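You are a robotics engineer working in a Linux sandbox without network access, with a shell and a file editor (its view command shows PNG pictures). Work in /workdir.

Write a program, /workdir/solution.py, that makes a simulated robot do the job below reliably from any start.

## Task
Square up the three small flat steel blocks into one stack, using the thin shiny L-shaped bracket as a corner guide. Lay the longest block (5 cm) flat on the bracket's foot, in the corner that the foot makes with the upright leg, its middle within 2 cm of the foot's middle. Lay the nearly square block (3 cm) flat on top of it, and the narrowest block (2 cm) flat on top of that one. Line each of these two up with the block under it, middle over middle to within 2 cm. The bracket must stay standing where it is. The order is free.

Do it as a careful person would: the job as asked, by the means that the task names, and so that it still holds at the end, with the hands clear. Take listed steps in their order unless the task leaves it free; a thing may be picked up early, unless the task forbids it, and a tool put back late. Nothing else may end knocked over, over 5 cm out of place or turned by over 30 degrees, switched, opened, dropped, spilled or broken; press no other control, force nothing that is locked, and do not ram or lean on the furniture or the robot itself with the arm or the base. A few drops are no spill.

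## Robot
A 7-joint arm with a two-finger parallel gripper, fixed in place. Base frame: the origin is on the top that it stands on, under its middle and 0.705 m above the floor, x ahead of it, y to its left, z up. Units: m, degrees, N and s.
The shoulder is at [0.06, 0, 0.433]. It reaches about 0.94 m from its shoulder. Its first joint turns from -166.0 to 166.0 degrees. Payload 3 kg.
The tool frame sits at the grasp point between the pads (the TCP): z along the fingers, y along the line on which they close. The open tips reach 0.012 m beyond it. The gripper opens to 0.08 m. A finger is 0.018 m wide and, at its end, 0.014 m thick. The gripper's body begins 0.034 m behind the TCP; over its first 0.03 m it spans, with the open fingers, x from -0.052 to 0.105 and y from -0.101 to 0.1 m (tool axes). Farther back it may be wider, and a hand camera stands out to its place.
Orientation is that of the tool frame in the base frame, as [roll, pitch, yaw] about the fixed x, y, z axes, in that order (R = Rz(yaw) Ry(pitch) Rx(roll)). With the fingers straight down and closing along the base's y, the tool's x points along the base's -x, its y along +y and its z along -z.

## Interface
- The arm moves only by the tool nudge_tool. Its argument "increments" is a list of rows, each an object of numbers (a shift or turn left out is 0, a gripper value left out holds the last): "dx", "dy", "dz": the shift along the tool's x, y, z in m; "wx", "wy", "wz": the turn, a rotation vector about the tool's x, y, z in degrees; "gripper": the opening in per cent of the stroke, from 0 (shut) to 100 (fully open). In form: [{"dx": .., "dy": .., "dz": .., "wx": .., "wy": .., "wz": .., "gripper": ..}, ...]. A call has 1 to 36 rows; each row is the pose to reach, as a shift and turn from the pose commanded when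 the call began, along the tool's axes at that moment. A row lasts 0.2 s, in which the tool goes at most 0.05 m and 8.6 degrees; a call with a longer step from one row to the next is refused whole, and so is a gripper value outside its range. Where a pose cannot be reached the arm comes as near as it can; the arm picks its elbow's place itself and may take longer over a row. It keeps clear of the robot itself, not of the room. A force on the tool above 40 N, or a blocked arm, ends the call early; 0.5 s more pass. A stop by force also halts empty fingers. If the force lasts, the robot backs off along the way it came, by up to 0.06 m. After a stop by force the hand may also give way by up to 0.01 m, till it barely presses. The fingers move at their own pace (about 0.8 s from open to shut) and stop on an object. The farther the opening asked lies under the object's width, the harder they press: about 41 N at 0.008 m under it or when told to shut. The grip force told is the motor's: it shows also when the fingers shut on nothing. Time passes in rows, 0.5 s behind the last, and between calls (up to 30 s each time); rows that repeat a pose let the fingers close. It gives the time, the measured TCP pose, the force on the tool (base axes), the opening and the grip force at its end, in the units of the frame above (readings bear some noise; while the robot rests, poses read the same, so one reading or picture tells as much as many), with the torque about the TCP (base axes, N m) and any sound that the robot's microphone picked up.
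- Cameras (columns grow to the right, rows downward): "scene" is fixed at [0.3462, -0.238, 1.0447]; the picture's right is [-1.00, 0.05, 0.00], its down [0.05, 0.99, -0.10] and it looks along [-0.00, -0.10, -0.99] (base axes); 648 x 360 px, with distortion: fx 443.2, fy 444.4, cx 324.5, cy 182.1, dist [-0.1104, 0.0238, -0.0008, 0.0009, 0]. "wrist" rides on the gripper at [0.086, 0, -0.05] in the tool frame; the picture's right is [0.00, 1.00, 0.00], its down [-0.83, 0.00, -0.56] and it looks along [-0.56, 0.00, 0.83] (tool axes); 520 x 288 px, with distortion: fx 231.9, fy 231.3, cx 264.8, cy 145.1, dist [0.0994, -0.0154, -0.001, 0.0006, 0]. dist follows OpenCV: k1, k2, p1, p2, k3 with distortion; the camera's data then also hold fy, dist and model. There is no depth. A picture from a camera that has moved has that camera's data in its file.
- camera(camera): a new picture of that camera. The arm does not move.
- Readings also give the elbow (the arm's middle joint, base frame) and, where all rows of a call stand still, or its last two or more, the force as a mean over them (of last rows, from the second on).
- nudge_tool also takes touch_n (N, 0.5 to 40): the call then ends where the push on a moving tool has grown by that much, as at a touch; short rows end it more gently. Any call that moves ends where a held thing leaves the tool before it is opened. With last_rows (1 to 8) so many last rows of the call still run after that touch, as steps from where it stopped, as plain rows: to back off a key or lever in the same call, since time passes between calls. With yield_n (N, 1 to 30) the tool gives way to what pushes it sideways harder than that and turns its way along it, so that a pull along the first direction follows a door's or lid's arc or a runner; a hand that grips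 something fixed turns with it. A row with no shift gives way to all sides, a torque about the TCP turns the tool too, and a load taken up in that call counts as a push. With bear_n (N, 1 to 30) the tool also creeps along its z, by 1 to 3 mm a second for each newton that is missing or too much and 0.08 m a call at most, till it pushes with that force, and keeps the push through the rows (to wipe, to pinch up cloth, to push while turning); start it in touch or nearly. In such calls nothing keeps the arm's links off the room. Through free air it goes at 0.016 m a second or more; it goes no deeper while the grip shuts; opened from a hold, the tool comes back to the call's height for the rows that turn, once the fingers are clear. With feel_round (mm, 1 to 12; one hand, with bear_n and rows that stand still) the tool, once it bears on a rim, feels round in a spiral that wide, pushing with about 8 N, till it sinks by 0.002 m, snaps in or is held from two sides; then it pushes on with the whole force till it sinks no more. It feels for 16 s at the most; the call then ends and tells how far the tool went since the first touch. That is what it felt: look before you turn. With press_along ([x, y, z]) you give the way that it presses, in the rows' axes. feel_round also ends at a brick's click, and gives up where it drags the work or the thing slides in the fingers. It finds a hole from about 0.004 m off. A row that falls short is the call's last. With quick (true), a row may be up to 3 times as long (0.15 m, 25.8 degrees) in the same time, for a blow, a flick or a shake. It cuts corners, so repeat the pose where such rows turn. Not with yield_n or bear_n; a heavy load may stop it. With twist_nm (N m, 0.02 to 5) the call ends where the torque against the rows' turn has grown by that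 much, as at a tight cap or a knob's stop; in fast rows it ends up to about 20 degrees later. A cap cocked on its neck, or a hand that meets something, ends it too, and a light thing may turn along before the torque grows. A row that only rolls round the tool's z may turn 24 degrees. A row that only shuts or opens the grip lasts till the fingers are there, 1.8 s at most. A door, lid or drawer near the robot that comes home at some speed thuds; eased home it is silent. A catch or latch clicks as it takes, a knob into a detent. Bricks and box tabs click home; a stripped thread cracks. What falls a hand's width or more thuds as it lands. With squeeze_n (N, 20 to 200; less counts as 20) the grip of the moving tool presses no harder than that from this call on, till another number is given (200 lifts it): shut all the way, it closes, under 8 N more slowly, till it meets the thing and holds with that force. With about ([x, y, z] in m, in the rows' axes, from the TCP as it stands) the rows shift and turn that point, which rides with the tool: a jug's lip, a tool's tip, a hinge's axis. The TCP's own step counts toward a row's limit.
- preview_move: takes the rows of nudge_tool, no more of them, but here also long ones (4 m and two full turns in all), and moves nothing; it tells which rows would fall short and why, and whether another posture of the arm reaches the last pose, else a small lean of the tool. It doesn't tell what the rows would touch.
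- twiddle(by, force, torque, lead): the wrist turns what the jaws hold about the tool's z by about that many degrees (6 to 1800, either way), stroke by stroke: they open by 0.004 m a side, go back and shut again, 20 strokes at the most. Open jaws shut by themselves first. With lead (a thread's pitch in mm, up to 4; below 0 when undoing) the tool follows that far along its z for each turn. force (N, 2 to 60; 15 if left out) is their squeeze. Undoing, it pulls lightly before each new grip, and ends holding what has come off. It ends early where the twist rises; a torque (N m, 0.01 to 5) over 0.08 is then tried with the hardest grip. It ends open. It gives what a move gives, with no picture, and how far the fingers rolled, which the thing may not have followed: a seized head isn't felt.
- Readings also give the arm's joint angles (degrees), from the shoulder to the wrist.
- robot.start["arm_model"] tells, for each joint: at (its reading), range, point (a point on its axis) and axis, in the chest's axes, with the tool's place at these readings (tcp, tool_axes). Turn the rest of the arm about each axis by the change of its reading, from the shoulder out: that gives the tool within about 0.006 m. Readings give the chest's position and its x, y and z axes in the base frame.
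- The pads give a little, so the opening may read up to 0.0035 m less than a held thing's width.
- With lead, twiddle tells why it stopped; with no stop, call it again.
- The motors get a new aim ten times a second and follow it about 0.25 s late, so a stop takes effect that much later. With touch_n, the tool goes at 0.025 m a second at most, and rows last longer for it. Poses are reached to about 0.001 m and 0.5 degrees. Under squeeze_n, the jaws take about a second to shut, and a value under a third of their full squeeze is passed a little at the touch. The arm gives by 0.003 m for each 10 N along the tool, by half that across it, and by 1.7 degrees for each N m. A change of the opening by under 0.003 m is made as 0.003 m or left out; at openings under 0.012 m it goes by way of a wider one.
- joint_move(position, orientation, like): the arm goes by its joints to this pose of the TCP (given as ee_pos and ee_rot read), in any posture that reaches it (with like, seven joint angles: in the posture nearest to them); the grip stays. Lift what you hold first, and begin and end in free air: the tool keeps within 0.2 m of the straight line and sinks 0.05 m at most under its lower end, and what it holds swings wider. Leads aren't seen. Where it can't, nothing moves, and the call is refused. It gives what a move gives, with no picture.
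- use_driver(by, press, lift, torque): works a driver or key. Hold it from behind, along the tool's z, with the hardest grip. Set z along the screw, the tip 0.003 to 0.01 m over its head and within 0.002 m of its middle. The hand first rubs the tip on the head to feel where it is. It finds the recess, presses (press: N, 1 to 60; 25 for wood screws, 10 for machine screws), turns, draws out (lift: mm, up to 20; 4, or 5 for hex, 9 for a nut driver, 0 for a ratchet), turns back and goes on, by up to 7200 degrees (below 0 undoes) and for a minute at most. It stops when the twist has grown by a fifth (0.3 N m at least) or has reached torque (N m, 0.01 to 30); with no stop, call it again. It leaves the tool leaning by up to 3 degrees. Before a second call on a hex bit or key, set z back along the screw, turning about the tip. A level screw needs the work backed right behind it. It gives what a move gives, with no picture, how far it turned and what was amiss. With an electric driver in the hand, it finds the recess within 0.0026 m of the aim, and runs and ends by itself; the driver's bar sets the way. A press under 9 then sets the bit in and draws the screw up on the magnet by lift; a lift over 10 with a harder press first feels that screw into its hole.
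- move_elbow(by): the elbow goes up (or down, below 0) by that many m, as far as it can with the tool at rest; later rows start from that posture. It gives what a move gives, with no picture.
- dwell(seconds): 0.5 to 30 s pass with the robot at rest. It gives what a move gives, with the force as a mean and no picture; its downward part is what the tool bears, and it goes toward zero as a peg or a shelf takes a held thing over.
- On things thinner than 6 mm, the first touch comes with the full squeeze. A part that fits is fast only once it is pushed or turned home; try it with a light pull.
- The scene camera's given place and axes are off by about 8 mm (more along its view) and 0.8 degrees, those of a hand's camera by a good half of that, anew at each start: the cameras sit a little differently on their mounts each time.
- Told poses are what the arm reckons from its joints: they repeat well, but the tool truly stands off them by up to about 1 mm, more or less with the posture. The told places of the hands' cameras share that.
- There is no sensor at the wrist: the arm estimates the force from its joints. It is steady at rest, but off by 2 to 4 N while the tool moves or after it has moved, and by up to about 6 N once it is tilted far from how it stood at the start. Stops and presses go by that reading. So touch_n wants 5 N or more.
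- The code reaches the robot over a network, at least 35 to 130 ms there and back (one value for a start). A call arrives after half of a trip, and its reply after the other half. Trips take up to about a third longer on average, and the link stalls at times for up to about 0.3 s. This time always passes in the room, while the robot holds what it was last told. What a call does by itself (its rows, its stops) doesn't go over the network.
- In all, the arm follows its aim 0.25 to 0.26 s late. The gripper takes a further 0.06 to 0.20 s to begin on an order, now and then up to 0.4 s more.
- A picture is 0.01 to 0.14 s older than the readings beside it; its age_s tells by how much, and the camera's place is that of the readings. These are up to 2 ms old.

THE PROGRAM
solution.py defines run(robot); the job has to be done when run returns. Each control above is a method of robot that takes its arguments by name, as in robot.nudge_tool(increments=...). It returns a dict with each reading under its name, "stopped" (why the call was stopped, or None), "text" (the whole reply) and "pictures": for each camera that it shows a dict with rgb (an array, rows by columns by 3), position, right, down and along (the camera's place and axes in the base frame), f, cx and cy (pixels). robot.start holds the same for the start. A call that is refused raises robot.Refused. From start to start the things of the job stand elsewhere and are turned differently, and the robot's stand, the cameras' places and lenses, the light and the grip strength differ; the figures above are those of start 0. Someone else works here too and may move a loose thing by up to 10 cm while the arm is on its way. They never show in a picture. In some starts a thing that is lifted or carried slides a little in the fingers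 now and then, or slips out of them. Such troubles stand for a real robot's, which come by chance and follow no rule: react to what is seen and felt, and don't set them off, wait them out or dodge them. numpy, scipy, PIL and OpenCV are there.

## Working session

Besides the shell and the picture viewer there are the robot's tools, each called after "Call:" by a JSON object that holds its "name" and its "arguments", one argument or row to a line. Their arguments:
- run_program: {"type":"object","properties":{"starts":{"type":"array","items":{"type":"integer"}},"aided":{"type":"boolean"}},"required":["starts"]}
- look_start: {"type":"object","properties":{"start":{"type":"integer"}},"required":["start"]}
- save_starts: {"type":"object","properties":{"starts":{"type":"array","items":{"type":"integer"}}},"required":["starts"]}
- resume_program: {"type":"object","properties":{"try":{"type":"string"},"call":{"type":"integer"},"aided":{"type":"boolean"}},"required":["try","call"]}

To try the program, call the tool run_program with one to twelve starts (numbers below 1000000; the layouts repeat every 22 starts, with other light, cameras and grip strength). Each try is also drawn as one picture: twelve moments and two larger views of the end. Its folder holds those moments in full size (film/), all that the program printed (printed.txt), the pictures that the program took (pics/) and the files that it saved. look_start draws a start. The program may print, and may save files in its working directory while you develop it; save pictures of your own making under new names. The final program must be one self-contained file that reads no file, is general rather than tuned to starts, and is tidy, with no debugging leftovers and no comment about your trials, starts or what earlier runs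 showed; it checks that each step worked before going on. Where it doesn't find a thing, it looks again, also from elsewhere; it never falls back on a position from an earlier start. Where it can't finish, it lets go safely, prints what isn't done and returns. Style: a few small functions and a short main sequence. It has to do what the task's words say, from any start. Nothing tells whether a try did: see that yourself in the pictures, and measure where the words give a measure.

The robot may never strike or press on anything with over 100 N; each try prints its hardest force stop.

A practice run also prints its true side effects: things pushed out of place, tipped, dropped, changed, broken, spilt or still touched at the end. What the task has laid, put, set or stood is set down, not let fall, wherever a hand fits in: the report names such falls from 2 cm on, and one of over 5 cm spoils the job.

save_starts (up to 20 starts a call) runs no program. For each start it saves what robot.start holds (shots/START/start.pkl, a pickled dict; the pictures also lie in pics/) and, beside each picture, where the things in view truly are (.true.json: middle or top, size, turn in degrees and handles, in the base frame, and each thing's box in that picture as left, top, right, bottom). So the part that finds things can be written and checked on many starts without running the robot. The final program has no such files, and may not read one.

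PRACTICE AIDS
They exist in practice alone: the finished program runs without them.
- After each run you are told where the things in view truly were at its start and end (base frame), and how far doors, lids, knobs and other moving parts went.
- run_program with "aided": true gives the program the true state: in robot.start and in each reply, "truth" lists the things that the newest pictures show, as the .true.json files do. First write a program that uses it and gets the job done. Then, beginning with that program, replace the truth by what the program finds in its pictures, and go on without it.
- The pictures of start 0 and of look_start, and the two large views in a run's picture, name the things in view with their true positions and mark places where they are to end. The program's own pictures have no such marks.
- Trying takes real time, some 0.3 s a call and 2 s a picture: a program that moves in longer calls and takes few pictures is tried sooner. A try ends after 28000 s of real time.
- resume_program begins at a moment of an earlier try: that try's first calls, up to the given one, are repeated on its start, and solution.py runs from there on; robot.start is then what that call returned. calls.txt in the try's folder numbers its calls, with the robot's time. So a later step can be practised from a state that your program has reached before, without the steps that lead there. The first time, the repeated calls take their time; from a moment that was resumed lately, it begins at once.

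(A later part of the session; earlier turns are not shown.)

View /workdir/runs/044_start453/film.png

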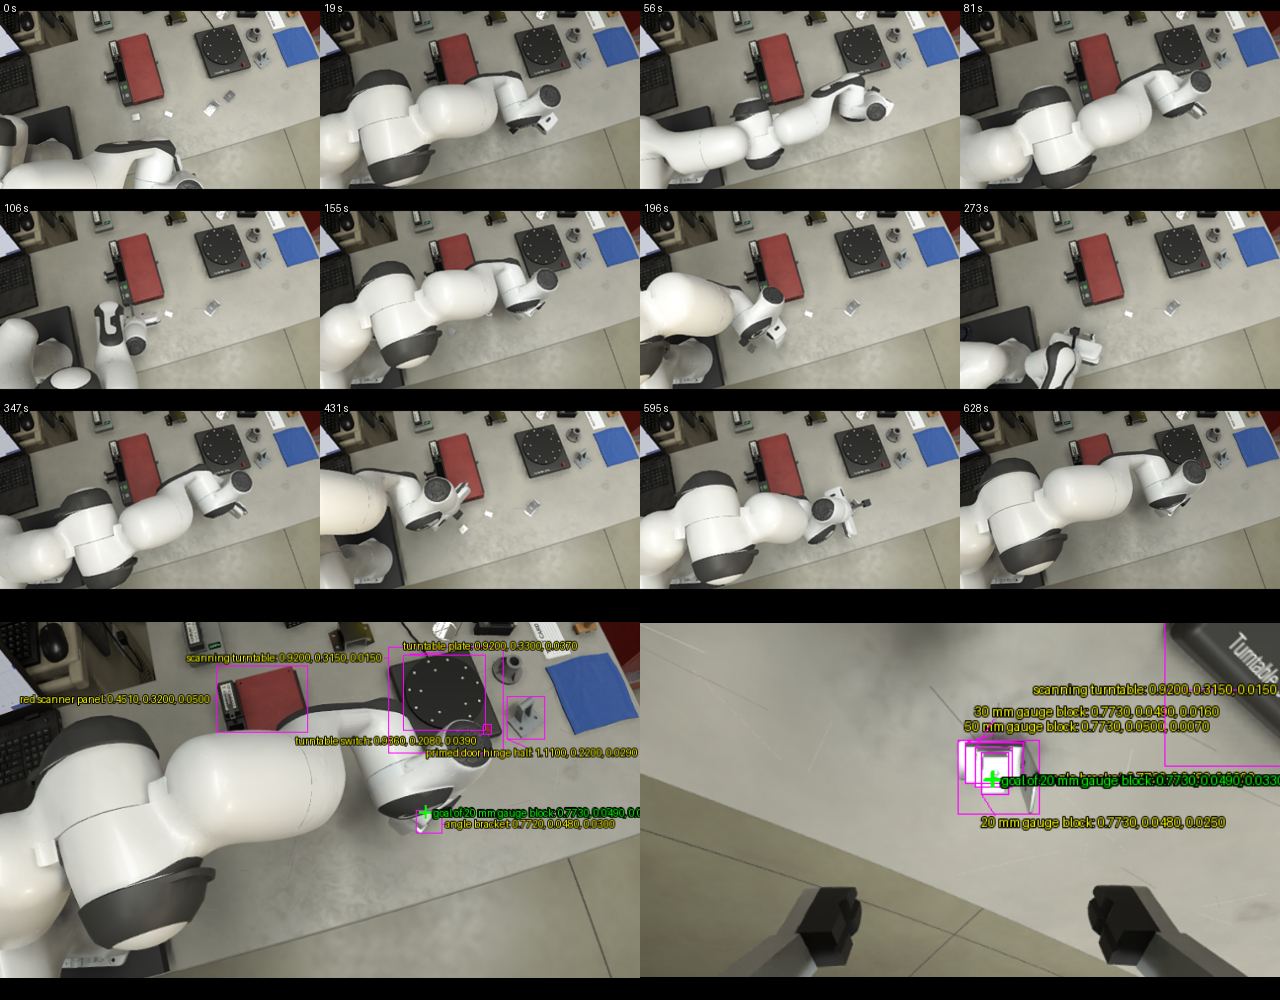

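View /workdir/runs/044_start456/film.png

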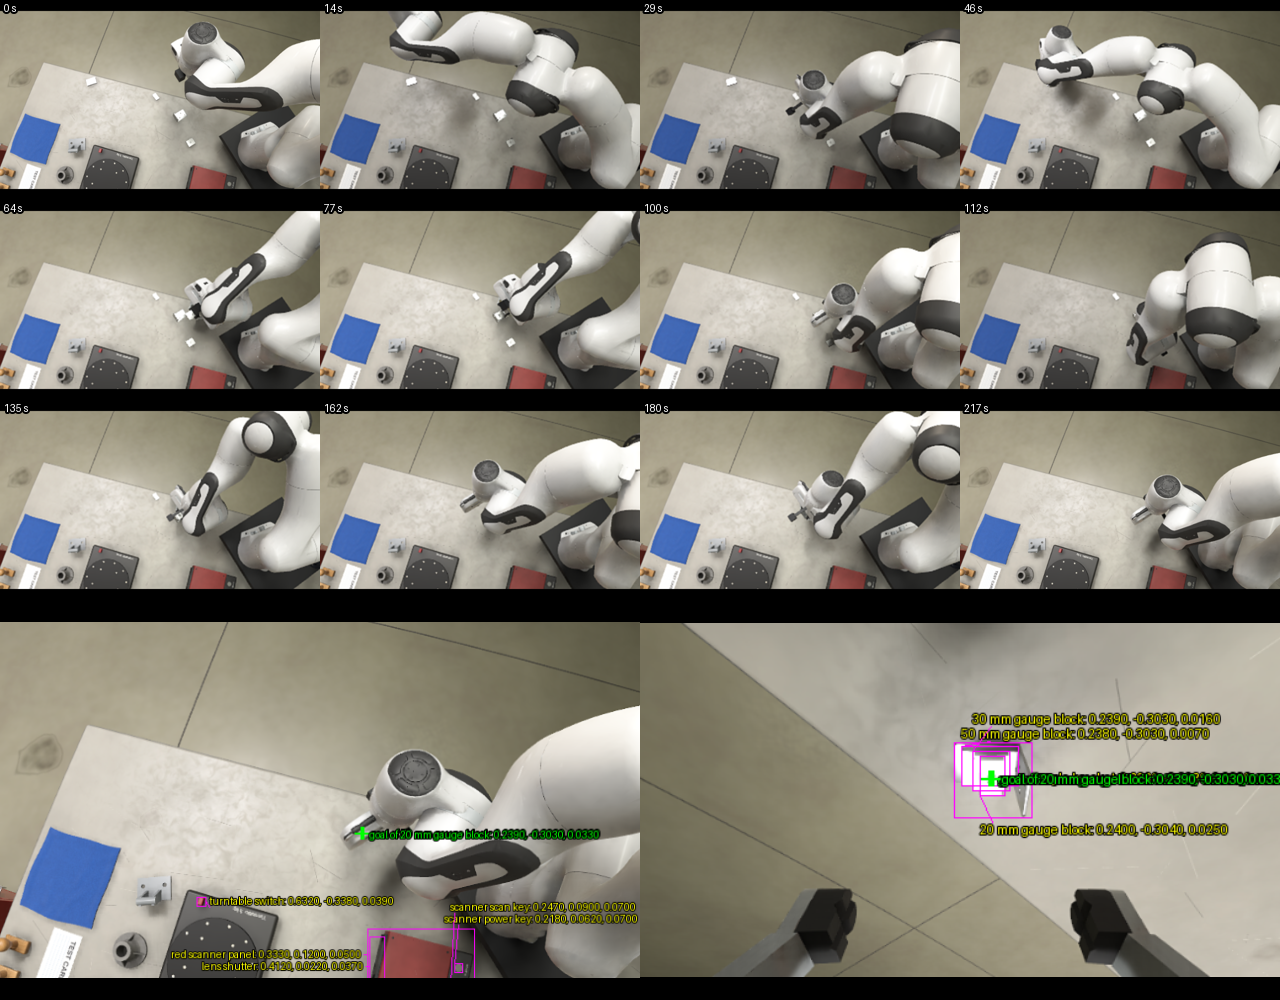

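Call:
{"name": "run_program", "arguments": {
  "starts": [462,463,464,465,466,467,468,469,470,471,472]
}}

```text
start 462: the program ran to its end; ended at 221 s after 131 calls; force stops 0; side effects: none; picture: runs/045_start462/film.png
truly, at the start (base frame, m): 50 mm gauge block middle [0.68, -0.544, 0.005], turned 167.0 degrees; angle bracket middle [0.555, -0.475, 0.03], turned -156.0 degrees; 30 mm gauge block middle [0.352, -0.261, 0.005], turned -154.0 degrees; 20 mm gauge block middle [0.184, -0.307, 0.005], turned 30.0 degrees
truly, at the end (base frame, m): 50 mm gauge block middle [0.557, -0.474, 0.007], turned -156.0 degrees; angle bracket middle [0.555, -0.475, 0.03], turned -156.0 degrees; 30 mm gauge block middle [0.558, -0.474, 0.016], turned -156.0 degrees; 20 mm gauge block middle [0.558, -0.474, 0.025], turned -156.0 degrees; turntable switch middle [0.632, -0.338, 0.039], slid to 0.0 (shut 0.0, open 0.018); primed door hinge half middle [0.728, -0.417, 0.029], turned -25.0 degrees; scanning turntable middle [0.661, -0.215, 0.015], turned -45.0 degrees; turntable plate middle [0.672, -0.205, 0.037], turned to 0.0 degrees (shut 0.0, open 360.0); cast bearing flange middle [0.835, -0.325, 0.025], turned -45.0 degrees; microfibre cloth middle [0.902, -0.551, 0.003], its own corners [[0.758, -0.553, 0.003], [0.898, -0.691, 0.003], [1.038, -0.551, 0.003], [0.898, -0.412, 0.004]], 100% lying open
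truly, parts that move: scanner power key slides from 0 (shut) to 2 (open) mm: -0 at the start, -0 to -0 on the way, -0 at the end; lens shutter slides from 0 (shut) to 34 (open) mm: 0 at the start, 0 to 0 on the way, 0 at the end; scanner scan key slides from 0 (shut) to 2 (open) mm: -0 at the start, -0 to -0 on the way, -0 at the end; turntable switch slides from 0 (shut) to 18 (open) mm: 0 at the start, 0 to 0 on the way, 0 at the end; turntable plate turns from 0 (shut) to 360 (open) degrees: 0 at the start, 0 to 0 on the way, 0 at the end

start 463: the program ran to its end; ended at 278 s after 156 calls; force stops 0; side effects: none; picture: runs/045_start463/film.png
truly, at the start (base frame, m): 50 mm gauge block middle [0.807, 0.007, 0.005], turned 62.0 degrees; angle bracket middle [0.735, -0.007, 0.03], turned 118.0 degrees; 30 mm gauge block middle [0.617, 0.078, 0.005], turned 134.0 degrees; 20 mm gauge block middle [0.467, -0.062, 0.005], turned -125.0 degrees; lens shutter middle [0.376, 0.307, 0.037], slid to 0.0 (shut 0.0, open 0.034); red scanner panel middle [0.251, 0.32, 0.05], turned 0.0 degrees; scanner scan key middle [0.211, 0.238, 0.07], slid to -0.0 (shut 0.0, open 0.002); scanner power key middle [0.211, 0.198, 0.07], slid to -0.0 (shut 0.0, open 0.002); turntable plate middle [0.72, 0.33, 0.037], turned to 0.0 degrees (shut 0.0, open 360.0); scanning turntable middle [0.72, 0.315, 0.015], turned 0.0 degrees; bright steel bracket middle [0.55, 0.56, 0.02], turned 0.0 degrees; turntable switch middle [0.786, 0.208, 0.039], slid to 0.0 (shut 0.0, open 0.018)
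truly, at the end (base frame, m): 50 mm gauge block middle [0.737, -0.009, 0.007], turned 118.0 degrees; angle bracket middle [0.735, -0.007, 0.03], turned 118.0 degrees; 30 mm gauge block middle [0.737, -0.01, 0.016], turned -62.0 degrees; 20 mm gauge block middle [0.737, -0.01, 0.025], turned -63.0 degrees; primed door hinge half middle [0.91, 0.22, 0.029], turned 20.0 degrees; scanning turntable middle [0.72, 0.315, 0.015], turned 0.0 degrees; turntable plate middle [0.72, 0.33, 0.037], turned to 0.0 degrees (shut 0.0, open 360.0); cast bearing flange middle [0.92, 0.36, 0.025], turned 0.0 degrees
truly, parts that move: lens shutter slides from 0 (shut) to 34 (open) mm: 0 at the start, 0 to 0 on the way, 0 at the end; scanner scan key slides from 0 (shut) to 2 (open) mm: -0 at the start, -0 to -0 on the way, -0 at the end; scanner power key slides from 0 (shut) to 2 (open) mm: -0 at the start, -0 to -0 on the way, -0 at the end; turntable plate turns from 0 (shut) to 360 (open) degrees: 0 at the start, 0 to 0 on the way, 0 at the end; turntable switch slides from 0 (shut) to 18 (open) mm: 0 at the start, 0 to 0 on the way, 0 at the end
Setback: the 5 cm block is not where it was

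start 464: the program ran to its end; ended at 406 s after 233 calls; force stops 0; side effects: gauge block tipped; gauge block on the floor; gauge block was dropped, not set down; picture: runs/045_start464/film.png
truly, at the start (base frame, m): 50 mm gauge block middle [0.823, -0.013, 0.005], turned 30.0 degrees; angle bracket middle [0.53, -0.078, 0.03], turned 121.0 degrees; 30 mm gauge block middle [0.315, 0.074, 0.005], turned 121.0 degrees; 20 mm gauge block middle [0.714, -0.048, 0.005], turned 84.0 degrees; battery latch middle [0.306, 0.405, 0.106], turned to 0.0 degrees (shut 0.0, open 90.0); scanner scan key middle [0.311, 0.238, 0.07], slid to -0.0 (shut 0.0, open 0.002); scanner power key middle [0.311, 0.198, 0.07], slid to -0.0 (shut 0.0, open 0.002); red scanner panel middle [0.351, 0.32, 0.05], turned 0.0 degrees; battery pack middle [0.306, 0.425, 0.084], turned 0.0 degrees; lens shutter middle [0.476, 0.307, 0.037], slid to 0.0 (shut 0.0, open 0.034); battery pack middle [0.252, 0.65, 0.047], turned 0.0 degrees; battery charger middle [0.27, 0.65, 0.02], turned 0.0 degrees
truly, at the end (base frame, m): 50 mm gauge block middle [0.532, -0.08, 0.007], turned -59.0 degrees; angle bracket middle [0.531, -0.079, 0.03], turned 121.0 degrees; 30 mm gauge block middle [0.532, -0.08, 0.016], turned -58.0 degrees; scanner scan key middle [0.311, 0.238, 0.07], slid to -0.0 (shut 0.0, open 0.002); scanner power key middle [0.311, 0.198, 0.07], slid to -0.0 (shut 0.0, open 0.002); red scanner panel middle [0.351, 0.32, 0.05], turned 0.0 degrees; battery latch middle [0.306, 0.405, 0.106], turned to 0.0 degrees (shut 0.0, open 90.0); lens shutter middle [0.476, 0.307, 0.037], slid to 0.0 (shut 0.0, open 0.034); battery pack middle [0.306, 0.425, 0.084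], turned 0.0 degrees
truly, parts that move: battery latch turns from 0 (shut) to 90 (open) degrees: 0 at the start, 0 to 0 on the way, 0 at the end; scanner scan key slides from 0 (shut) to 2 (open) mm: -0 at the start, -0 to -0 on the way, -0 at the end; scanner power key slides from 0 (shut) to 2 (open) mm: -0 at the start, -0 to -0 on the way, -0 at the end; lens shutter slides from 0 (shut) to 34 (open) mm: 0 at the start, 0 to 0 on the way, 0 at the end; turntable plate turns from 0 (shut) to 360 (open) degrees: 0 at the start, 0 to 0 on the way, 0 at the end; turntable switch slides from 0 (shut) to 18 (open) mm: 0 at the start, 0 to 0 on the way, 0 at the end; laptop enter key slides from 0 (shut) to 2 (open) mm: -0 at the start, -0 to -0 on the way, -0 at the end
Setback: a block slipped out of the fingers
Setback: a block slipped out of the fingers
Not done: the 2 cm block is not on the stack.

start 465: the program ran to its end; ended at 317 s after 186 calls; force stops 0; side effects: none; picture: runs/045_start465/film.png
truly, at the start (base frame, m): 50 mm gauge block middle [0.594, 0.054, 0.005], turned -108.0 degrees; angle bracket middle [0.662, -0.062, 0.03], turned 158.0 degrees; 30 mm gauge block middle [0.283, -0.079, 0.005], turned 94.0 degrees; 20 mm gauge block middle [0.325, 0.015, 0.005], turned -171.0 degrees; turntable switch middle [0.786, 0.208, 0.039], slid to 0.0 (shut 0.0, open 0.018)
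truly, at the end (base frame, m): 50 mm gauge block middle [0.665, -0.062, 0.007], turned -22.0 degrees; angle bracket middle [0.662, -0.062, 0.03], turned 158.0 degrees; 30 mm gauge block middle [0.666, -0.063, 0.016], turned 158.0 degrees; 20 mm gauge block middle [0.666, -0.063, 0.025], turned -23.0 degrees; turntable switch middle [0.786, 0.208, 0.039], slid to 0.0 (shut 0.0, open 0.018); scanning turntable middle [0.72, 0.315, 0.015], turned 0.0 degrees; turntable plate middle [0.72, 0.33, 0.037], turned to 0.0 degrees (shut 0.0, open 360.0); primed door hinge half middle [0.91, 0.22, 0.029], turned 20.0 degrees
truly, parts that move: turntable switch slides from 0 (shut) to 18 (open) mm: 0 at the start, 0 to 0 on the way, 0 at the end; lens shutter slides from 0 (shut) to 34 (open) mm: 0 at the start, 0 to 0 on the way, 0 at the end; scanner power key slides from 0 (shut) to 2 (open) mm: -0 at the start, -0 to -0 on the way, -0 at the end; scanner scan key slides from 0 (shut) to 2 (open) mm: -0 at the start, -0 to -0 on the way, -0 at the end; turntable plate turns from 0 (shut) to 360 (open) degrees: 0 at the start, 0 to 0 on the way, 0 at the end
Setback: a block slipped out of the fingers
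Setback: a block slipped out of the fingers

start 466: the program ran to its end; ended at 454 s after 286 calls; force stops 0; side effects: none; picture: runs/045_start466/film.png
truly, at the start (base frame, m): 50 mm gauge block middle [0.59, -0.111, 0.005], turned -155.0 degrees; angle bracket middle [0.768, -0.022, 0.03], turned 145.0 degrees; 30 mm gauge block middle [0.617, -0.046, 0.005], turned 19.0 degrees; 20 mm gauge block middle [0.335, -0.063, 0.005], turned 98.0 degrees; lens shutter middle [0.376, 0.307, 0.037], slid to 0.0 (shut 0.0, open 0.034); scanner power key middle [0.211, 0.198, 0.07], slid to -0.0 (shut 0.0, open 0.002); turntable switch middle [0.786, 0.208, 0.039], slid to 0.0 (shut 0.0, open 0.018); scanner scan key middle [0.211, 0.238, 0.07], slid to -0.0 (shut 0.0, open 0.002)
truly, at the end (base frame, m): 50 mm gauge block middle [0.771, -0.023, 0.007], turned 145.0 degrees; angle bracket middle [0.769, -0.022, 0.03], turned 145.0 degrees; 30 mm gauge block middle [0.773, -0.024, 0.016], turned 145.0 degrees; 20 mm gauge block middle [0.773, -0.023, 0.025], turned 144.0 degrees; turntable switch middle [0.786, 0.208, 0.039], slid to 0.0 (shut 0.0, open 0.018); scanning turntable middle [0.72, 0.315, 0.015], turned 0.0 degrees; turntable plate middle [0.72, 0.33, 0.037], turned to 0.0 degrees (shut 0.0, open 360.0)
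truly, parts that move: lens shutter slides from 0 (shut) to 34 (open) mm: 0 at the start, 0 to 0 on the way, 0 at the end; scanner power key slides from 0 (shut) to 2 (open) mm: -0 at the start, -0 to -0 on the way, -0 at the end; turntable switch slides from 0 (shut) to 18 (open) mm: 0 at the start, 0 to 0 on the way, 0 at the end; scanner scan key slides from 0 (shut) to 2 (open) mm: -0 at the start, -0 to -0 on the way, -0 at the end; turntable plate turns from 0 (shut) to 360 (open) degrees: 0 at the start, 0 to 0 on the way, 0 at the end; battery latch turns from 0 (shut) to 90 (open) degrees: 0 at the start, 0 to 0 on the way, 0 at the end
Setback: a block slipped out of the fingers
Setback: a block slipped out of the fingers
Setback: a block slipped out of the fingers

start 467: the program ran to its end; ended at 199 s after 115 calls; force stops 0; side effects: none; picture: runs/045_start467/film.png
truly, at the start (base frame, m): 50 mm gauge block middle [0.777, -0.116, 0.005], turned -164.0 degrees; angle bracket middle [0.771, 0.111, 0.03], turned 110.0 degrees; 30 mm gauge block middle [0.655, 0.109, 0.005], turned 72.0 degrees; 20 mm gauge block middle [0.415, -0.057, 0.005], turned 8.0 degrees; lens shutter middle [0.426, 0.307, 0.037], slid to 0.0 (shut 0.0, open 0.034); red scanner panel middle [0.301, 0.32, 0.05], turned 0.0 degrees; bright steel bracket middle [0.6, 0.56, 0.02], turned 0.0 degrees; calibration block middle [0.47, 0.67, 0.045], turned 8.0 degrees; turntable plate middle [0.77, 0.33, 0.037], turned to 0.0 degrees (shut 0.0, open 360.0); scanning turntable middle [0.77, 0.315, 0.015], turned 0.0 degrees
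truly, at the end (base frame, m): 50 mm gauge block middle [0.773, 0.108, 0.007], turned 111.0 degrees; angle bracket middle [0.771, 0.11, 0.03], turned 111.0 degrees; 30 mm gauge block middle [0.773, 0.108, 0.016], turned 110.0 degrees; 20 mm gauge block middle [0.773, 0.108, 0.025], turned 111.0 degrees; turntable switch middle [0.836, 0.208, 0.039], slid to 0.0 (shut 0.0, open 0.018); turntable plate middle [0.77, 0.33, 0.037], turned to 0.0 degrees (shut 0.0, open 360.0); scanning turntable middle [0.77, 0.315, 0.015], turned 0.0 degrees; primed door hinge half middle [0.96, 0.22, 0.029], turned 20.0 degrees; lens shutter middle [0.426, 0.307, 0.037], slid to 0.0 (shut 0.0, open 0.034); microfibre cloth middle [1.177, 0.248, 0.003], its own corners [[1.077, 0.145, 0.003], [1.274, 0.146, 0.003], [1.274, 0.344, 0.003], [1.077, 0.343, 0.004]], 100% lying open
truly, parts that move: lens shutter slides from 0 (shut) to 34 (open) mm: 0 at the start, 0 to 0 on the way, 0 at the end; turntable plate turns from 0 (shut) to 360 (open) degrees: 0 at the start, 0 to 0 on the way, 0 at the end; turntable switch slides from 0 (shut) to 18 (open) mm: 0 at the start, 0 to 0 on the way, 0 at the end; scanner power key slides from 0 (shut) to 2 (open) mm: -0 at the start, -0 to -0 on the way, -0 at the end

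start 468: the program ran to its end; ended at 196 s after 120 calls; force stops 0; side effects: none; picture: runs/045_start468/film.png
truly, at the start (base frame, m): 50 mm gauge block middle [0.82, 0.002, 0.005], turned 66.0 degrees; angle bracket middle [0.566, 0.009, 0.03], turned 162.0 degrees; 30 mm gauge block middle [0.65, -0.122, 0.005], turned -6.0 degrees; 20 mm gauge block middle [0.404, -0.093, 0.005], turned 118.0 degrees
truly, at the end (base frame, m): 50 mm gauge block middle [0.568, 0.009, 0.007], turned -18.0 degrees; angle bracket middle [0.566, 0.009, 0.03], turned 162.0 degrees; 30 mm gauge block middle [0.569, 0.008, 0.016], turned -19.0 degrees; 20 mm gauge block middle [0.57, 0.008, 0.025], turned 162.0 degrees; lens shutter middle [0.426, 0.307, 0.037], slid to 0.0 (shut 0.0, open 0.034); turntable switch middle [0.836, 0.208, 0.039], slid to 0.0 (shut 0.0, open 0.018); scanning turntable middle [0.77, 0.315, 0.015], turned 0.0 degrees; turntable plate middle [0.77, 0.33, 0.037], turned to 0.0 degrees (shut 0.0, open 360.0); red scanner panel middle [0.301, 0.32, 0.05], turned 0.0 degrees
truly, parts that move: turntable switch slides from 0 (shut) to 18 (open) mm: 0 at the start, 0 to 0 on the way, 0 at the end; turntable plate turns from 0 (shut) to 360 (open) degrees: 0 at the start, 0 to 0 on the way, 0 at the end; scanner power key slides from 0 (shut) to 2 (open) mm: -0 at the start, -0 to -0 on the way, -0 at the end; scanner scan key slides from 0 (shut) to 2 (open) mm: -0 at the start, -0 to -0 on the way, -0 at the end; lens shutter slides from 0 (shut) to 34 (open) mm: 0 at the start, 0 to 0 on the way, 0 at the end

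start 469: the program ran to its end; ended at 308 s after 181 calls; force stops 0; side effects: none; picture: runs/045_start469/film.png
truly, at the start (base frame, m): 50 mm gauge block middle [0.776, -0.069, 0.005], turned 31.0 degrees; angle bracket middle [0.656, 0.117, 0.03], turned 33.0 degrees; 30 mm gauge block middle [0.296, 0.01, 0.005], turned 117.0 degrees; 20 mm gauge block middle [0.417, -0.096, 0.005], turned -76.0 degrees
truly, at the end (base frame, m): 50 mm gauge block middle [0.654, 0.115, 0.007], turned -147.0 degrees; angle bracket middle [0.655, 0.117, 0.03], turned 33.0 degrees; 30 mm gauge block middle [0.656, 0.118, 0.016], turned -146.0 degrees; 20 mm gauge block middle [0.652, 0.115, 0.025], turned -147.0 degrees; turntable switch middle [0.786, 0.208, 0.039], slid to 0.0 (shut 0.0, open 0.018); scanning turntable middle [0.72, 0.315, 0.015], turned 0.0 degrees; turntable plate middle [0.72, 0.33, 0.037], turned to 0.0 degrees (shut 0.0, open 360.0); primed door hinge half middle [0.91, 0.22, 0.029], turned 20.0 degrees; cast bearing flange middle [0.92, 0.36, 0.025], turned 0.0 degrees; lens shutter middle [0.376, 0.307, 0.037], slid to 0.0 (shut 0.0, open 0.034)
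truly, parts that move: scanner power key slides from 0 (shut) to 2 (open) mm: -0 at the start, -0 to -0 on the way, -0 at the end; scanner scan key slides from 0 (shut) to 2 (open) mm: -0 at the start, -0 to -0 on the way, -0 at the end; lens shutter slides from 0 (shut) to 34 (open) mm: 0 at the start, 0 to 0 on the way, 0 at the end; turntable switch slides from 0 (shut) to 18 (open) mm: 0 at the start, 0 to 0 on the way, 0 at the end; turntable plate turns from 0 (shut) to 360 (open) degrees: 0 at the start, 0 to 0 on the way, 0 at the end; battery latch turns from 0 (shut) to 90 (open) degrees: 0 at the start, 0 to 0 on the way, 0 at the end
Setback: a block slipped out of the fingers

start 470: the program ran to its end; ended at 314 s after 176 calls; force stops 0; side effects: none; picture: runs/045_start470/film.png
truly, at the start (base frame, m): 50 mm gauge block middle [0.612, 0.554, 0.005], turned 135.0 degrees; angle bracket middle [0.511, 0.512, 0.03], turned 146.0 degrees; 30 mm gauge block middle [0.168, 0.291, 0.005], turned -45.0 degrees; 20 mm gauge block middle [0.205, 0.252, 0.005], turned -178.0 degrees
truly, at the end (base frame, m): 50 mm gauge block middle [0.513, 0.51, 0.007], turned -34.0 degrees; angle bracket middle [0.511, 0.511, 0.03], turned 146.0 degrees; 30 mm gauge block middle [0.513, 0.511, 0.016], turned -34.0 degrees; 20 mm gauge block middle [0.512, 0.511, 0.025], turned -34.0 degrees; turntable switch middle [0.409, 0.703, 0.039], slid to 0.0 (shut 0.0, open 0.018); primed door hinge half middle [0.488, 0.799, 0.029], turned 65.0 degrees; scanning turntable middle [0.286, 0.732, 0.015], turned 45.0 degrees; turntable plate middle [0.276, 0.743, 0.037], turned to 0.0 degrees (shut 0.0, open 360.0); cast bearing flange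 middle [0.396, 0.905, 0.025], turned 45.0 degrees
truly, parts that move: battery latch turns from 0 (shut) to 90 (open) degrees: 0 at the start, 0 to 0 on the way, 0 at the end; lens shutter slides from 0 (shut) to 34 (open) mm: 0 at the start, 0 to 0 on the way, 0 at the end; turntable plate turns from 0 (shut) to 360 (open) degrees: 0 at the start, 0 to 0 on the way, 0 at the end; turntable switch slides from 0 (shut) to 18 (open) mm: 0 at the start, 0 to 0 on the way, 0 at the end; matting spray trigger turns from 0 (shut) to 20 (open) degrees: -0 at the start, -0 to -0 on the way, -0 at the end; scanner power key slides from 0 (shut) to 2 (open) mm: -0 at the start, -0 to -0 on the way, -0 at the end; scanner scan key slides from 0 (shut) to 2 (open) mm: -0 at the start, -0 to -0 on the way, -0 at the end

start 471: the program ran to its end; ended at 374 s after 221 calls; force stops 0; side effects: none; picture: runs/045_start471/film.png
truly, at the start (base frame, m): 50 mm gauge block middle [0.828, -0.114, 0.005], turned 131.0 degrees; angle bracket middle [0.621, -0.002, 0.03], turned 40.0 degrees; 30 mm gauge block middle [0.284, 0.032, 0.005], turned -147.0 degrees; 20 mm gauge block middle [0.553, -0.027, 0.005], turned -50.0 degrees; scanner power key middle [0.211, 0.198, 0.07], slid to -0.0 (shut 0.0, open 0.002)
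truly, at the end (base frame, m): 50 mm gauge block middle [0.619, -0.005, 0.007], turned 39.0 degrees; angle bracket middle [0.62, -0.003, 0.03], turned 39.0 degrees; 30 mm gauge block middle [0.619, -0.004, 0.016], turned -141.0 degrees; 20 mm gauge block middle [0.618, -0.005, 0.025], turned 40.0 degrees; turntable switch middle [0.786, 0.208, 0.039], slid to 0.0 (shut 0.0, open 0.018); scanning turntable middle [0.72, 0.315, 0.015], turned 0.0 degrees; turntable plate middle [0.72, 0.33, 0.037], turned to 0.0 degrees (shut 0.0, open 360.0); primed door hinge half middle [0.91, 0.22, 0.029], turned 20.0 degrees
truly, parts that move: scanner power key slides from 0 (shut) to 2 (open) mm: -0 at the start, -0 to -0 on the way, -0 at the end; lens shutter slides from 0 (shut) to 34 (open) mm: 0 at the start, 0 to 0 on the way, 0 at the end; scanner scan key slides from 0 (shut) to 2 (open) mm: -0 at the start, -0 to -0 on the way, -0 at the end; turntable switch slides from 0 (shut) to 18 (open) mm: 0 at the start, 0 to 0 on the way, 0 at the end; battery latch turns from 0 (shut) to 90 (open) degrees: 0 at the start, 0 to 0 on the way, 0 at the end; turntable plate turns from 0 (shut) to 360 (open) degrees: 0 at the start, 0 to 0 on the way, 0 at the end
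Setback: the 5 cm block is not where it was
Setback: a block slipped out of the fingers

start 472: the program ran to its end; ended at 628 s after 349 calls; force stops 0; side effects: none; picture: runs/045_start472/film.png
truly, at the start (base frame, m): 50 mm gauge block middle [0.879, 0.004, 0.005], turned 111.0 degrees; angle bracket middle [0.735, 0.101, 0.03], turned 86.0 degrees; 30 mm gauge block middle [0.609, -0.084, 0.005], turned 158.0 degrees; 20 mm gauge block middle [0.511, 0.002, 0.005], turned -112.0 degrees
truly, at the end (base frame, m): 50 mm gauge block middle [0.735, 0.1, 0.007], turned 86.0 degrees; angle bracket middle [0.735, 0.101, 0.03], turned 86.0 degrees; 30 mm gauge block middle [0.735, 0.1, 0.016], turned 85.0 degrees; 20 mm gauge block middle [0.735, 0.097, 0.025], turned 86.0 degrees; turntable switch middle [0.786, 0.208, 0.039], slid to 0.0 (shut 0.0, open 0.018); primed door hinge half middle [0.91, 0.22, 0.029], turned 20.0 degrees; turntable plate middle [0.72, 0.33, 0.037], turned to 0.0 degrees (shut 0.0, open 360.0); scanning turntable middle [0.72, 0.315, 0.015], turned 0.0 degrees; microfibre cloth middle [1.127, 0.248, 0.003], its own corners [[1.027, 0.145, 0.003], [1.224, 0.146, 0.003], [1.224, 0.344, 0.003], [1.027, 0.343, 0.004]], 100% lying open
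truly, parts that move: turntable switch slides from 0 (shut) to 18 (open) mm: 0 at the start, 0 to 0 on the way, 0 at the end; turntable plate turns from 0 (shut) to 360 (open) degrees: 0 at the start, 0 to 0 on the way, 0 at the end; lens shutter slides from 0 (shut) to 34 (open) mm: 0 at the start, 0 to 0 on the way, -0 at the end; scanner power key slides from 0 (shut) to 2 (open) mm: -0 at the start, -0 to -0 on the way, -0 at the end; scanner scan key slides from 0 (shut) to 2 (open) mm: -0 at the start, -0 to -0 on the way, -0 at the end
Setback: a block slipped out of the fingers
Setback: a block slipped out of the fingers
Setback: stopped in row 12: the arm was blocked (forearm on something outside); the commanded pose is now the measured one
```

```bash
cd /workdir && sed -n 1,340p solution.py
```

```text
"""Stacks three steel blocks in the corner of an angle bracket.

The things are found by fitting their outlines to the edges in the cameras' pictures. Each round of the main
sequence looks at the bench, then moves one block. Poses are 4 x 4 matrices; units are m, degrees and N.
"""
import contextlib
import copy
import itertools
from collections import Counter, namedtuple

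import cv2
import numpy as np
from scipy import ndimage
from scipy.spatial.transform import Rotation

SHEET, WIDTH, THICK = 0.0025, 0.035, 0.009  # the bracket's sheet; the blocks' width and thickness
HOVER, HIGH, CLEAR = 0.125, 0.19, 0.25  # tool heights: for carrying, for wide looks, above all that stands about
BRINK = 0.13  # a block that is held high is kept so far from the table's edge


# ---------------------------------------------------------------- geometry

def frame(position, axes=np.eye(3)):
    pose = np.zeros(np.shape(position)[:-1] + (4, 4))
    pose[..., :3, :3], pose[..., :3, 3], pose[..., 3, 3] = axes, position, 1
    return pose


def screw(motion):
    """Poses from shifts and rotation vectors."""
    axes = Rotation.from_rotvec(motion[..., 3:].reshape(-1, 3)).as_matrix()
    return frame(motion[..., :3], axes.reshape(motion.shape[:-1] + (3, 3)))


def shift(x=0.0, y=0.0, z=0.0):
    return frame([x, y, z])


def turn(axis, degrees):
    return frame([0, 0, 0], Rotation.from_euler(axis, degrees, degrees=True).as_matrix())


def tool_pose(position, heading, lean):
    """Fingers down, camera side toward heading; a positive lean raises the camera."""
    return frame(position) @ turn("z", heading) @ turn("x", 180) @ turn("y", lean)


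def heading_of(pose):
    return np.degrees(np.arctan2(pose[..., 0, 1], -pose[..., 1, 1]))


def yaw_of(pose):
    return np.degrees(np.arctan2(pose[..., 1, 0], pose[..., 0, 0]))


def apart(a, b):
    """The level distance between poses."""
    return np.linalg.norm((a - b)[..., :2, 3], axis=-1)


def at_height(pose, z):
    pose = pose.copy()
    pose[..., 2, 3] = z
    return pose


def apply(pose, points):
    return points @ np.swapaxes(pose[..., :3, :3], -1, -2) + pose[..., None, :3, 3]


def gap_to(boxes, points):
    """For each set of points, the least distance to the boxes."""
    return np.min([np.linalg.norm(points - np.clip(points, *box), axis=-1).min(-1) for box in boxes], 0)


def wrap(degrees, period=360):
    return (degrees + period / 2) % period - period / 2


def read_pose(reply):
    return frame(reply["ee_pos"], Rotation.from_euler("xyz", reply["ee_rot"], degrees=True).as_matrix())


# ---------------------------------------------------------------- arm

class Setback(Exception):
    """A step did not go as planned; patience tells how often the same one is put up with."""

    def __init__(self, reason, patience=14):
        super().__init__(reason)
        self.patience = patience


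class Refusal(Setback):
    """The robot has turned a move down."""


class Chain:
    """Kinematics of the arm, for many postures at once."""

    def __init__(self, start):
        model = start["arm_model"]
        self.at = np.radians(model["at"])
        self.low, self.high = np.radians(model["range"]).T + [[0.04], [-0.04]]
        self.point = np.array(model["point"]) + start["chest position"]
        self.axis = np.array(model["axis"]) / np.linalg.norm(model["axis"], axis=1)[:, None]
        self.home = frame(np.add(model["tcp"], start["chest position"]), read_pose(start)[:3, :3])

    def forward(self, joints):
        """Tool poses, and the axis and a point of each joint."""
        pose, axes, points = np.tile(np.eye(4), (len(joints), 1, 1)), [], []
        for angle, axis, point in zip((joints - self.at).T, self.axis, self.point):
            axes.append(pose[:, :3, :3] @ axis)
            points.append(pose[:, :3, :3] @ point + pose[:, :3, 3])
            pose[:, :3, :3] = pose[:, :3, :3] @ Rotation.from_rotvec(angle[:, None] * axis).as_matrix()
            pose[:, :3, 3] = points[-1] - pose[:, :3, :3] @ point
        return pose @ self.home, np.stack(axes, 1), np.stack(points, 1)

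    def azimuth(self, poses):
        return np.degrees(np.arctan2(poses[..., 1, 3] - self.point[0, 1], poses[..., 0, 3] - self.point[0, 0]))

    def solve(self, poses, joints, weight=0.15, tidy=40):
        """Postures near the given ones that come closest to the poses, and the error that is left."""
        for step in range(tidy + 20):
            now, axes, points = self.forward(joints)
            twist = Rotation.from_matrix(poses[:, :3, :3] @ now[:, :3, :3].transpose(0, 2, 1)).as_rotvec()
            error = np.c_[poses[:, :3, 3] - now[:, :3, 3], weight * twist]
            jacobian = np.concatenate([np.cross(axes, now[:, None, :3, 3] - points), weight * axes], 2)
            room = np.clip(np.minimum(joints - self.low, self.high - joints) / 0.2, 0.02, 1)
            weighted, jacobian = jacobian * room[..., None], jacobian.transpose(0, 2, 1)
            inverse = weighted @ np.linalg.inv(jacobian @ weighted + 5e-5 * np.eye(6))
            pull = 0.3 * (np.clip(joints, self.low + 0.2, self.high - 0.2) - joints)
            pull = (pull - joints * [0, 0, 0.15, 0, 0.08, 0, 0])[..., None] * (step < tidy)
            move = (pull + inverse @ (error[..., None] - jacobian @ pull))[..., 0]
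            joints = np.clip(joints + move / np.maximum(1, np.abs(move).max(1) / 0.25)[:, None], self.low, self.high)
        return joints, np.linalg.norm(error, axis=1)

    def postures(self, poses):
        """Elbow-up postures for the poses, and whether each one is reached."""
        joints = np.tile([0.0, 35, 0, 115, 0, 30, 0], (len(poses), 1))
        joints[:, 0] = self.azimuth(poses)
        joints[:, 6] = wrap(joints[:, 0] - heading_of(poses) + 225) - 45
        joints, error = self.solve(poses, np.clip(np.radians(joints), self.low + 0.1, self.high - 0.1))
        return joints, (error < 5e-4) & (np.abs(joints[:, 2]) < 1)

    def path(self, first, last):
        """Postures from first to last that keep the tool on a straight line and its closing line level."""
        seeds = np.linspace(first, last, 41)
        loose = self.forward(seeds)[0]
        headings, leans = np.unwrap(heading_of(loose), period=360), np.degrees(np.arcsin(loose[:, 2, 0]))
        line = [np.linspace(values[0], values[-1], 41) for values in (loose[:, :3, 3], headings, leans)]
        bent, stops = copy.deepcopy(self), [0]
        bent.low[3] = min(0.8, first[3], last[3])  # a stretched elbow leaves no slack at the stops
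        joints, _ = bent.solve(np.array([tool_pose(*stop) for stop in zip(*line)]), seeds, 0.01, 0)
        for end in range(2, 41):
            shortcut = self.forward(np.linspace(joints[stops[-1]], joints[end], end - stops[-1] + 1))[0]
            stray = shortcut[:, :3, 3] - line[0][stops[-1]:end + 1]
            if stray[:, 2].min() < -0.006 or np.abs(stray).max() > 0.02:
                stops.append(end - 1)
        return joints[stops[1:]]


class Arm:
    """Moves the arm, keeps its commanded pose and raises a Setback when a move is cut short."""

    def __init__(self, robot):
        self.robot, self.chain = robot, Chain(robot.start)
        self.reply, self.pose = robot.start, read_pose(robot.start)
        self.aim, self.failed, self.held = self.pose, [], 0
        self.roomy = self.pose  # a place at mid reach, where the hand can turn freely

    def fail(self, reason, **options):
        """A Setback that also counts against the pose last aimed at."""
        self.failed.append(self.aim)
        return Setback(reason, **options)

    def reluctance(self, poses):
        """A cost for poses that are like those which did not work out."""
        return sum((apart(poses, pose) < 0.03) * (2 * (poses[:, :3, 0] @ pose[:3, 0] > 0.97)
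                                                  + (np.abs(poses[:, :3, 1] @ pose[:3, 1]) > 0.99))
                   for pose in self.failed)

    def call(self, control, goal, **arguments):
        """Runs a control, and checks that the load is still held and the goal reached."""
        try:
            self.reply = control(**arguments)
        except self.robot.Refused as refusal:
            self.failed.append(self.aim)
            raise Refusal(f"a move was refused: {refusal}") from None
        self.pose = read_pose(self.reply)
        if self.reply["width"] < self.held - 0.004 or self.held and "left the tool" in (self.reply["stopped"] or ""):
            self.held = 0
            raise Setback("a block slipped out of the fingers")
        if self.reply["stopped"]:
            raise Setback(self.reply["stopped"])
        if np.linalg.norm((self.pose - goal)[:3, 3]) > 0.004:
            raise self.fail("the arm fell short")
        self.pose = goal

    def glide(self, goal, speed=0.1, **options):
        """A straight move."""
        self.aim, change = goal, np.linalg.inv(self.pose) @ goal
        change = np.r_[change[:3, 3], Rotation.from_matrix(change[:3, :3]).as_rotvec(degrees=True)]
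        count = int(min(35, 1 + max(np.linalg.norm(change[:3]) / (0.2 * speed), np.linalg.norm(change[3:]) / 5)))
        rows = [dict(zip(("dx", "dy", "dz", "wx", "wy", "wz"), (change * min(1, row / count)).tolist()))
                for row in range(1, count + 2)]
        self.call(self.robot.nudge_tool, goal, increments=rows, **options)

    def grip(self, opening):
        self.held = 0
        self.call(self.robot.nudge_tool, self.pose, increments=[{"gripper": min(100, opening / 0.0008)}])

    def lower(self, goal, speed, force):
        """A straight move that ends at a touch; tells whether it did."""
        try:
            self.glide(goal, speed, touch_n=force)
        except Setback:
            if "force" not in (self.reply["stopped"] or ""):
                raise
            return True
        return False

    def rise(self, height=HOVER):
        if self.pose[2, 3] < height - 0.005:
            self.glide(at_height(self.pose, height))

    def swing(self, goal):
        """Follows a straight line in short joint moves."""
        posture = self.chain.postures(goal[None])[0][0]
        between = self.chain.path(np.radians(self.reply["joint angles"]), posture)
        for like in [*between, posture]:
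            stop = goal if like is posture else self.chain.forward(like[None])[0][0]
            self.call(self.robot.joint_move, stop, position=stop[:3, 3].tolist(), like=np.degrees(like).tolist(),
                      orientation=Rotation.from_matrix(stop[:3, :3]).as_euler("xyz", degrees=True).tolist())

    def travel(self, goal):
        """Goes over the things to a pose in free air; if the arm finds no way, the hand is turned at mid reach."""
        self.rise()
        self.aim = goal
        with contextlib.suppress(Refusal):
            return self.swing(goal)
        for roll in self.reply["joint angles"][6], np.degrees(self.chain.postures(goal[None])[0][0, 6]):
            self.swing(tool_pose(self.roomy[:3, 3], self.chain.azimuth(self.roomy) - roll, 0))
        self.swing(goal)


# ---------------------------------------------------------------- vision

class Shape:
    """A solid made of boxes (lowest and highest corner), with points along its edges."""

    def __init__(self, name, *boxes):
        self.name, self.boxes = name, np.array(boxes)
        self.corners = [np.array(list(itertools.product(*box.T))) for box in self.boxes]
        self.edges = np.array([(a, b) for box in self.corners for a, b in itertools.combinations(box, 2)
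                               if np.count_nonzero(b - a) == 1 and np.linalg.norm(b - a) > 0.005])
        rows = []
        for a, b in self.edges:
            length = np.linalg.norm(b - a)
            rows += [(a + (b - a) * at / length, (b - a) / length)
                     for at in np.linspace(0.003, length - 0.003, int(length / 0.003))]
        self.points, self.tangents = np.array(rows).transpose(1, 0, 2)

    def crossing(self, eye, points, margin):
        """How far along the rays from the eye to the points they enter the solid; inf where they miss it."""
        first = np.inf
        for low, high in self.boxes:
            with np.errstate(divide="ignore", invalid="ignore"):
                a, b = (low - margin - eye) / (points - eye), (high + margin - eye) / (points - eye)
            enter, leave = np.minimum(a, b).max(-1), np.maximum(a, b).min(-1)
            first = np.minimum(first, np.where(enter < leave, enter, np.inf))
        return first


BRACKET = Shape("bracket", [[-0.03, -0.02, 0], [0.03, 0.02, SHEET]], [[-0.03, -0.02, 0], [SHEET - 0.03, 0.02, 0.06]])
BLOCKS = [Shape(f"{length * 100:.0f} cm block", [[-length / 2, -WIDTH / 2, 0], [length / 2, WIDTH / 2, THICK]])
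          for length in (0.05, 0.03, 0.02)]
TOPS = {block: Shape("top face", block.boxes[0] + [[0, 0, THICK - 0.0006], [0, 0, 0]]) for block in BLOCKS}
SEATS = [shift(SHEET - 0.005, 0, SHEET + level * THICK) for level in range(3)]  # in the bracket's frame
STACKS = [Shape("stack", *BRACKET.boxes, *(block.boxes[0] + seat[:3, 3] for block, seat in zip(BLOCKS[:count], SEATS)))
          for count in range(4)]
FLIPS = np.array([np.eye(4), turn("z", 180)])
SIDES = np.array([np.eye(4), shift(z=THICK) @ turn("x", 180)])  # a block as it is, and turned over
FLAT = np.array([0.01, 0.01, 0, 0, 0, 0.3])  # how far a fit may shift and turn (radians) a thing that lies flat
FREE = np.array([0.01, 0.01, 0.01, 0.2, 0.2, 0.3])
Sighting = namedtuple("Sighting", "shape pose trust shown")


class View:
    """A picture, its camera and its sharp edges. Pixels are complex numbers: column + 1j * row."""

    def __init__(self, picture, mount=np.eye(4)):
        self.rgb, self.lens = picture["rgb"], np.array(picture["dist"], float)
        self.matrix = np.array([[picture["f"], 0, picture["cx"]], [0, picture["fy"], picture["cy"]], [0, 0, 1]])
        axes = np.array([picture[axis] for axis in ("right", "down", "along")]).T
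        self.pose = frame(picture["position"], Rotation.from_matrix(axes).as_matrix()) @ mount
        self.tone = cv2.GaussianBlur(np.log(self.rgb.astype(np.float32) + 30), (0, 0), 0.7)
        fields = [((cv2.Scharr(tone, -1, 1, 0) + 1j * cv2.Scharr(tone, -1, 0, 1)) ** 2).mean(2) / 32 ** 2
                  for tone in (self.tone, self.tone - cv2.GaussianBlur(self.tone, (0, 0), 3))]
        self.strength = np.sqrt(np.minimum(*np.abs(fields)))
        self.doubled = np.exp(1j * np.angle(fields[1])).astype(np.complex64)
        self.floor = 0.004 + 2 * np.median(self.strength)
        self.known = np.pad(np.ones(np.subtract(self.strength.shape, 6), bool), 3)
        self.bare = self.bare_surface()
        gray = np.uint8(113 * (self.tone.mean(2) - np.log(30)))
        lines = cv2.createLineSegmentDetector(0, 1.0, 0.6, 1.0).detect(gray)[0]
        self.lines = np.reshape([] if lines is None else lines, (-1, 2, 2)) @ [1, 1j]

    def bare_surface(self):
        """The wide, plain and light parts of the picture: table and floor."""
        smooth = cv2.GaussianBlur(self.rgb, (0, 0), 1.5) + 5.0
        light, red = smooth.sum(2) / np.percentile(smooth.sum(2), 75), np.log(smooth[..., 0] / smooth[..., 1])
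        plain = (light > 0.4) & (red < np.median(red[light > 0.8]) + 0.2)
        labels, _ = ndimage.label(plain & ~ndimage.binary_dilation(self.strength > 1.5 * self.floor, np.ones((3, 3))))
        wide = np.uint8((np.bincount(labels.ravel()) > 1500)[labels] & (labels > 0))
        return cv2.morphologyEx(wide, cv2.MORPH_CLOSE, cv2.getStructuringElement(cv2.MORPH_ELLIPSE, (9, 9)))

    def project(self, points):
        """Pixels of points given in the camera's frame."""
        flat = (points[..., 0] + 1j * points[..., 1]) / np.maximum(points[..., 2], 0.01)
        square = np.minimum(np.abs(flat) ** 2, 2.5)
        k1, k2, p1, p2 = self.lens[:4]
        flat = flat * (1 + k1 * square + k2 * square ** 2) + 2 * square * (p2 + 1j * p1) + flat ** 2 * (p2 - 1j * p1)
        (fx, _, cx), (_, fy, cy) = self.matrix[:2]
        return fx * flat.real + cx + 1j * (fy * flat.imag + cy)

    def ground(self, pixels, z):
        """Where the rays through the pixels come down to a height."""
        flat = cv2.undistortPoints(np.c_[pixels.real, pixels.imag][:, None], self.matrix, self.lens)[:, 0]
        rays = np.c_[flat, np.ones(len(flat))] @ self.pose[:3, :3].T
        return self.pose[:3, 3] + rays * ((z - self.pose[2, 3]) / np.minimum(rays[:, 2], -0.01))[:, None]

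    @staticmethod
    def read(image, pixels, order=0):
        return ndimage.map_coordinates(image, [pixels.imag, pixels.real], order=order)

    def silhouette(self, pose, parts, grow=0):
        """The mask of convex parts, each given by its corners."""
        mask = np.zeros(self.known.shape, np.uint8)
        for pixels in self.project(apply(np.linalg.inv(self.pose) @ pose, np.array(parts))):
```

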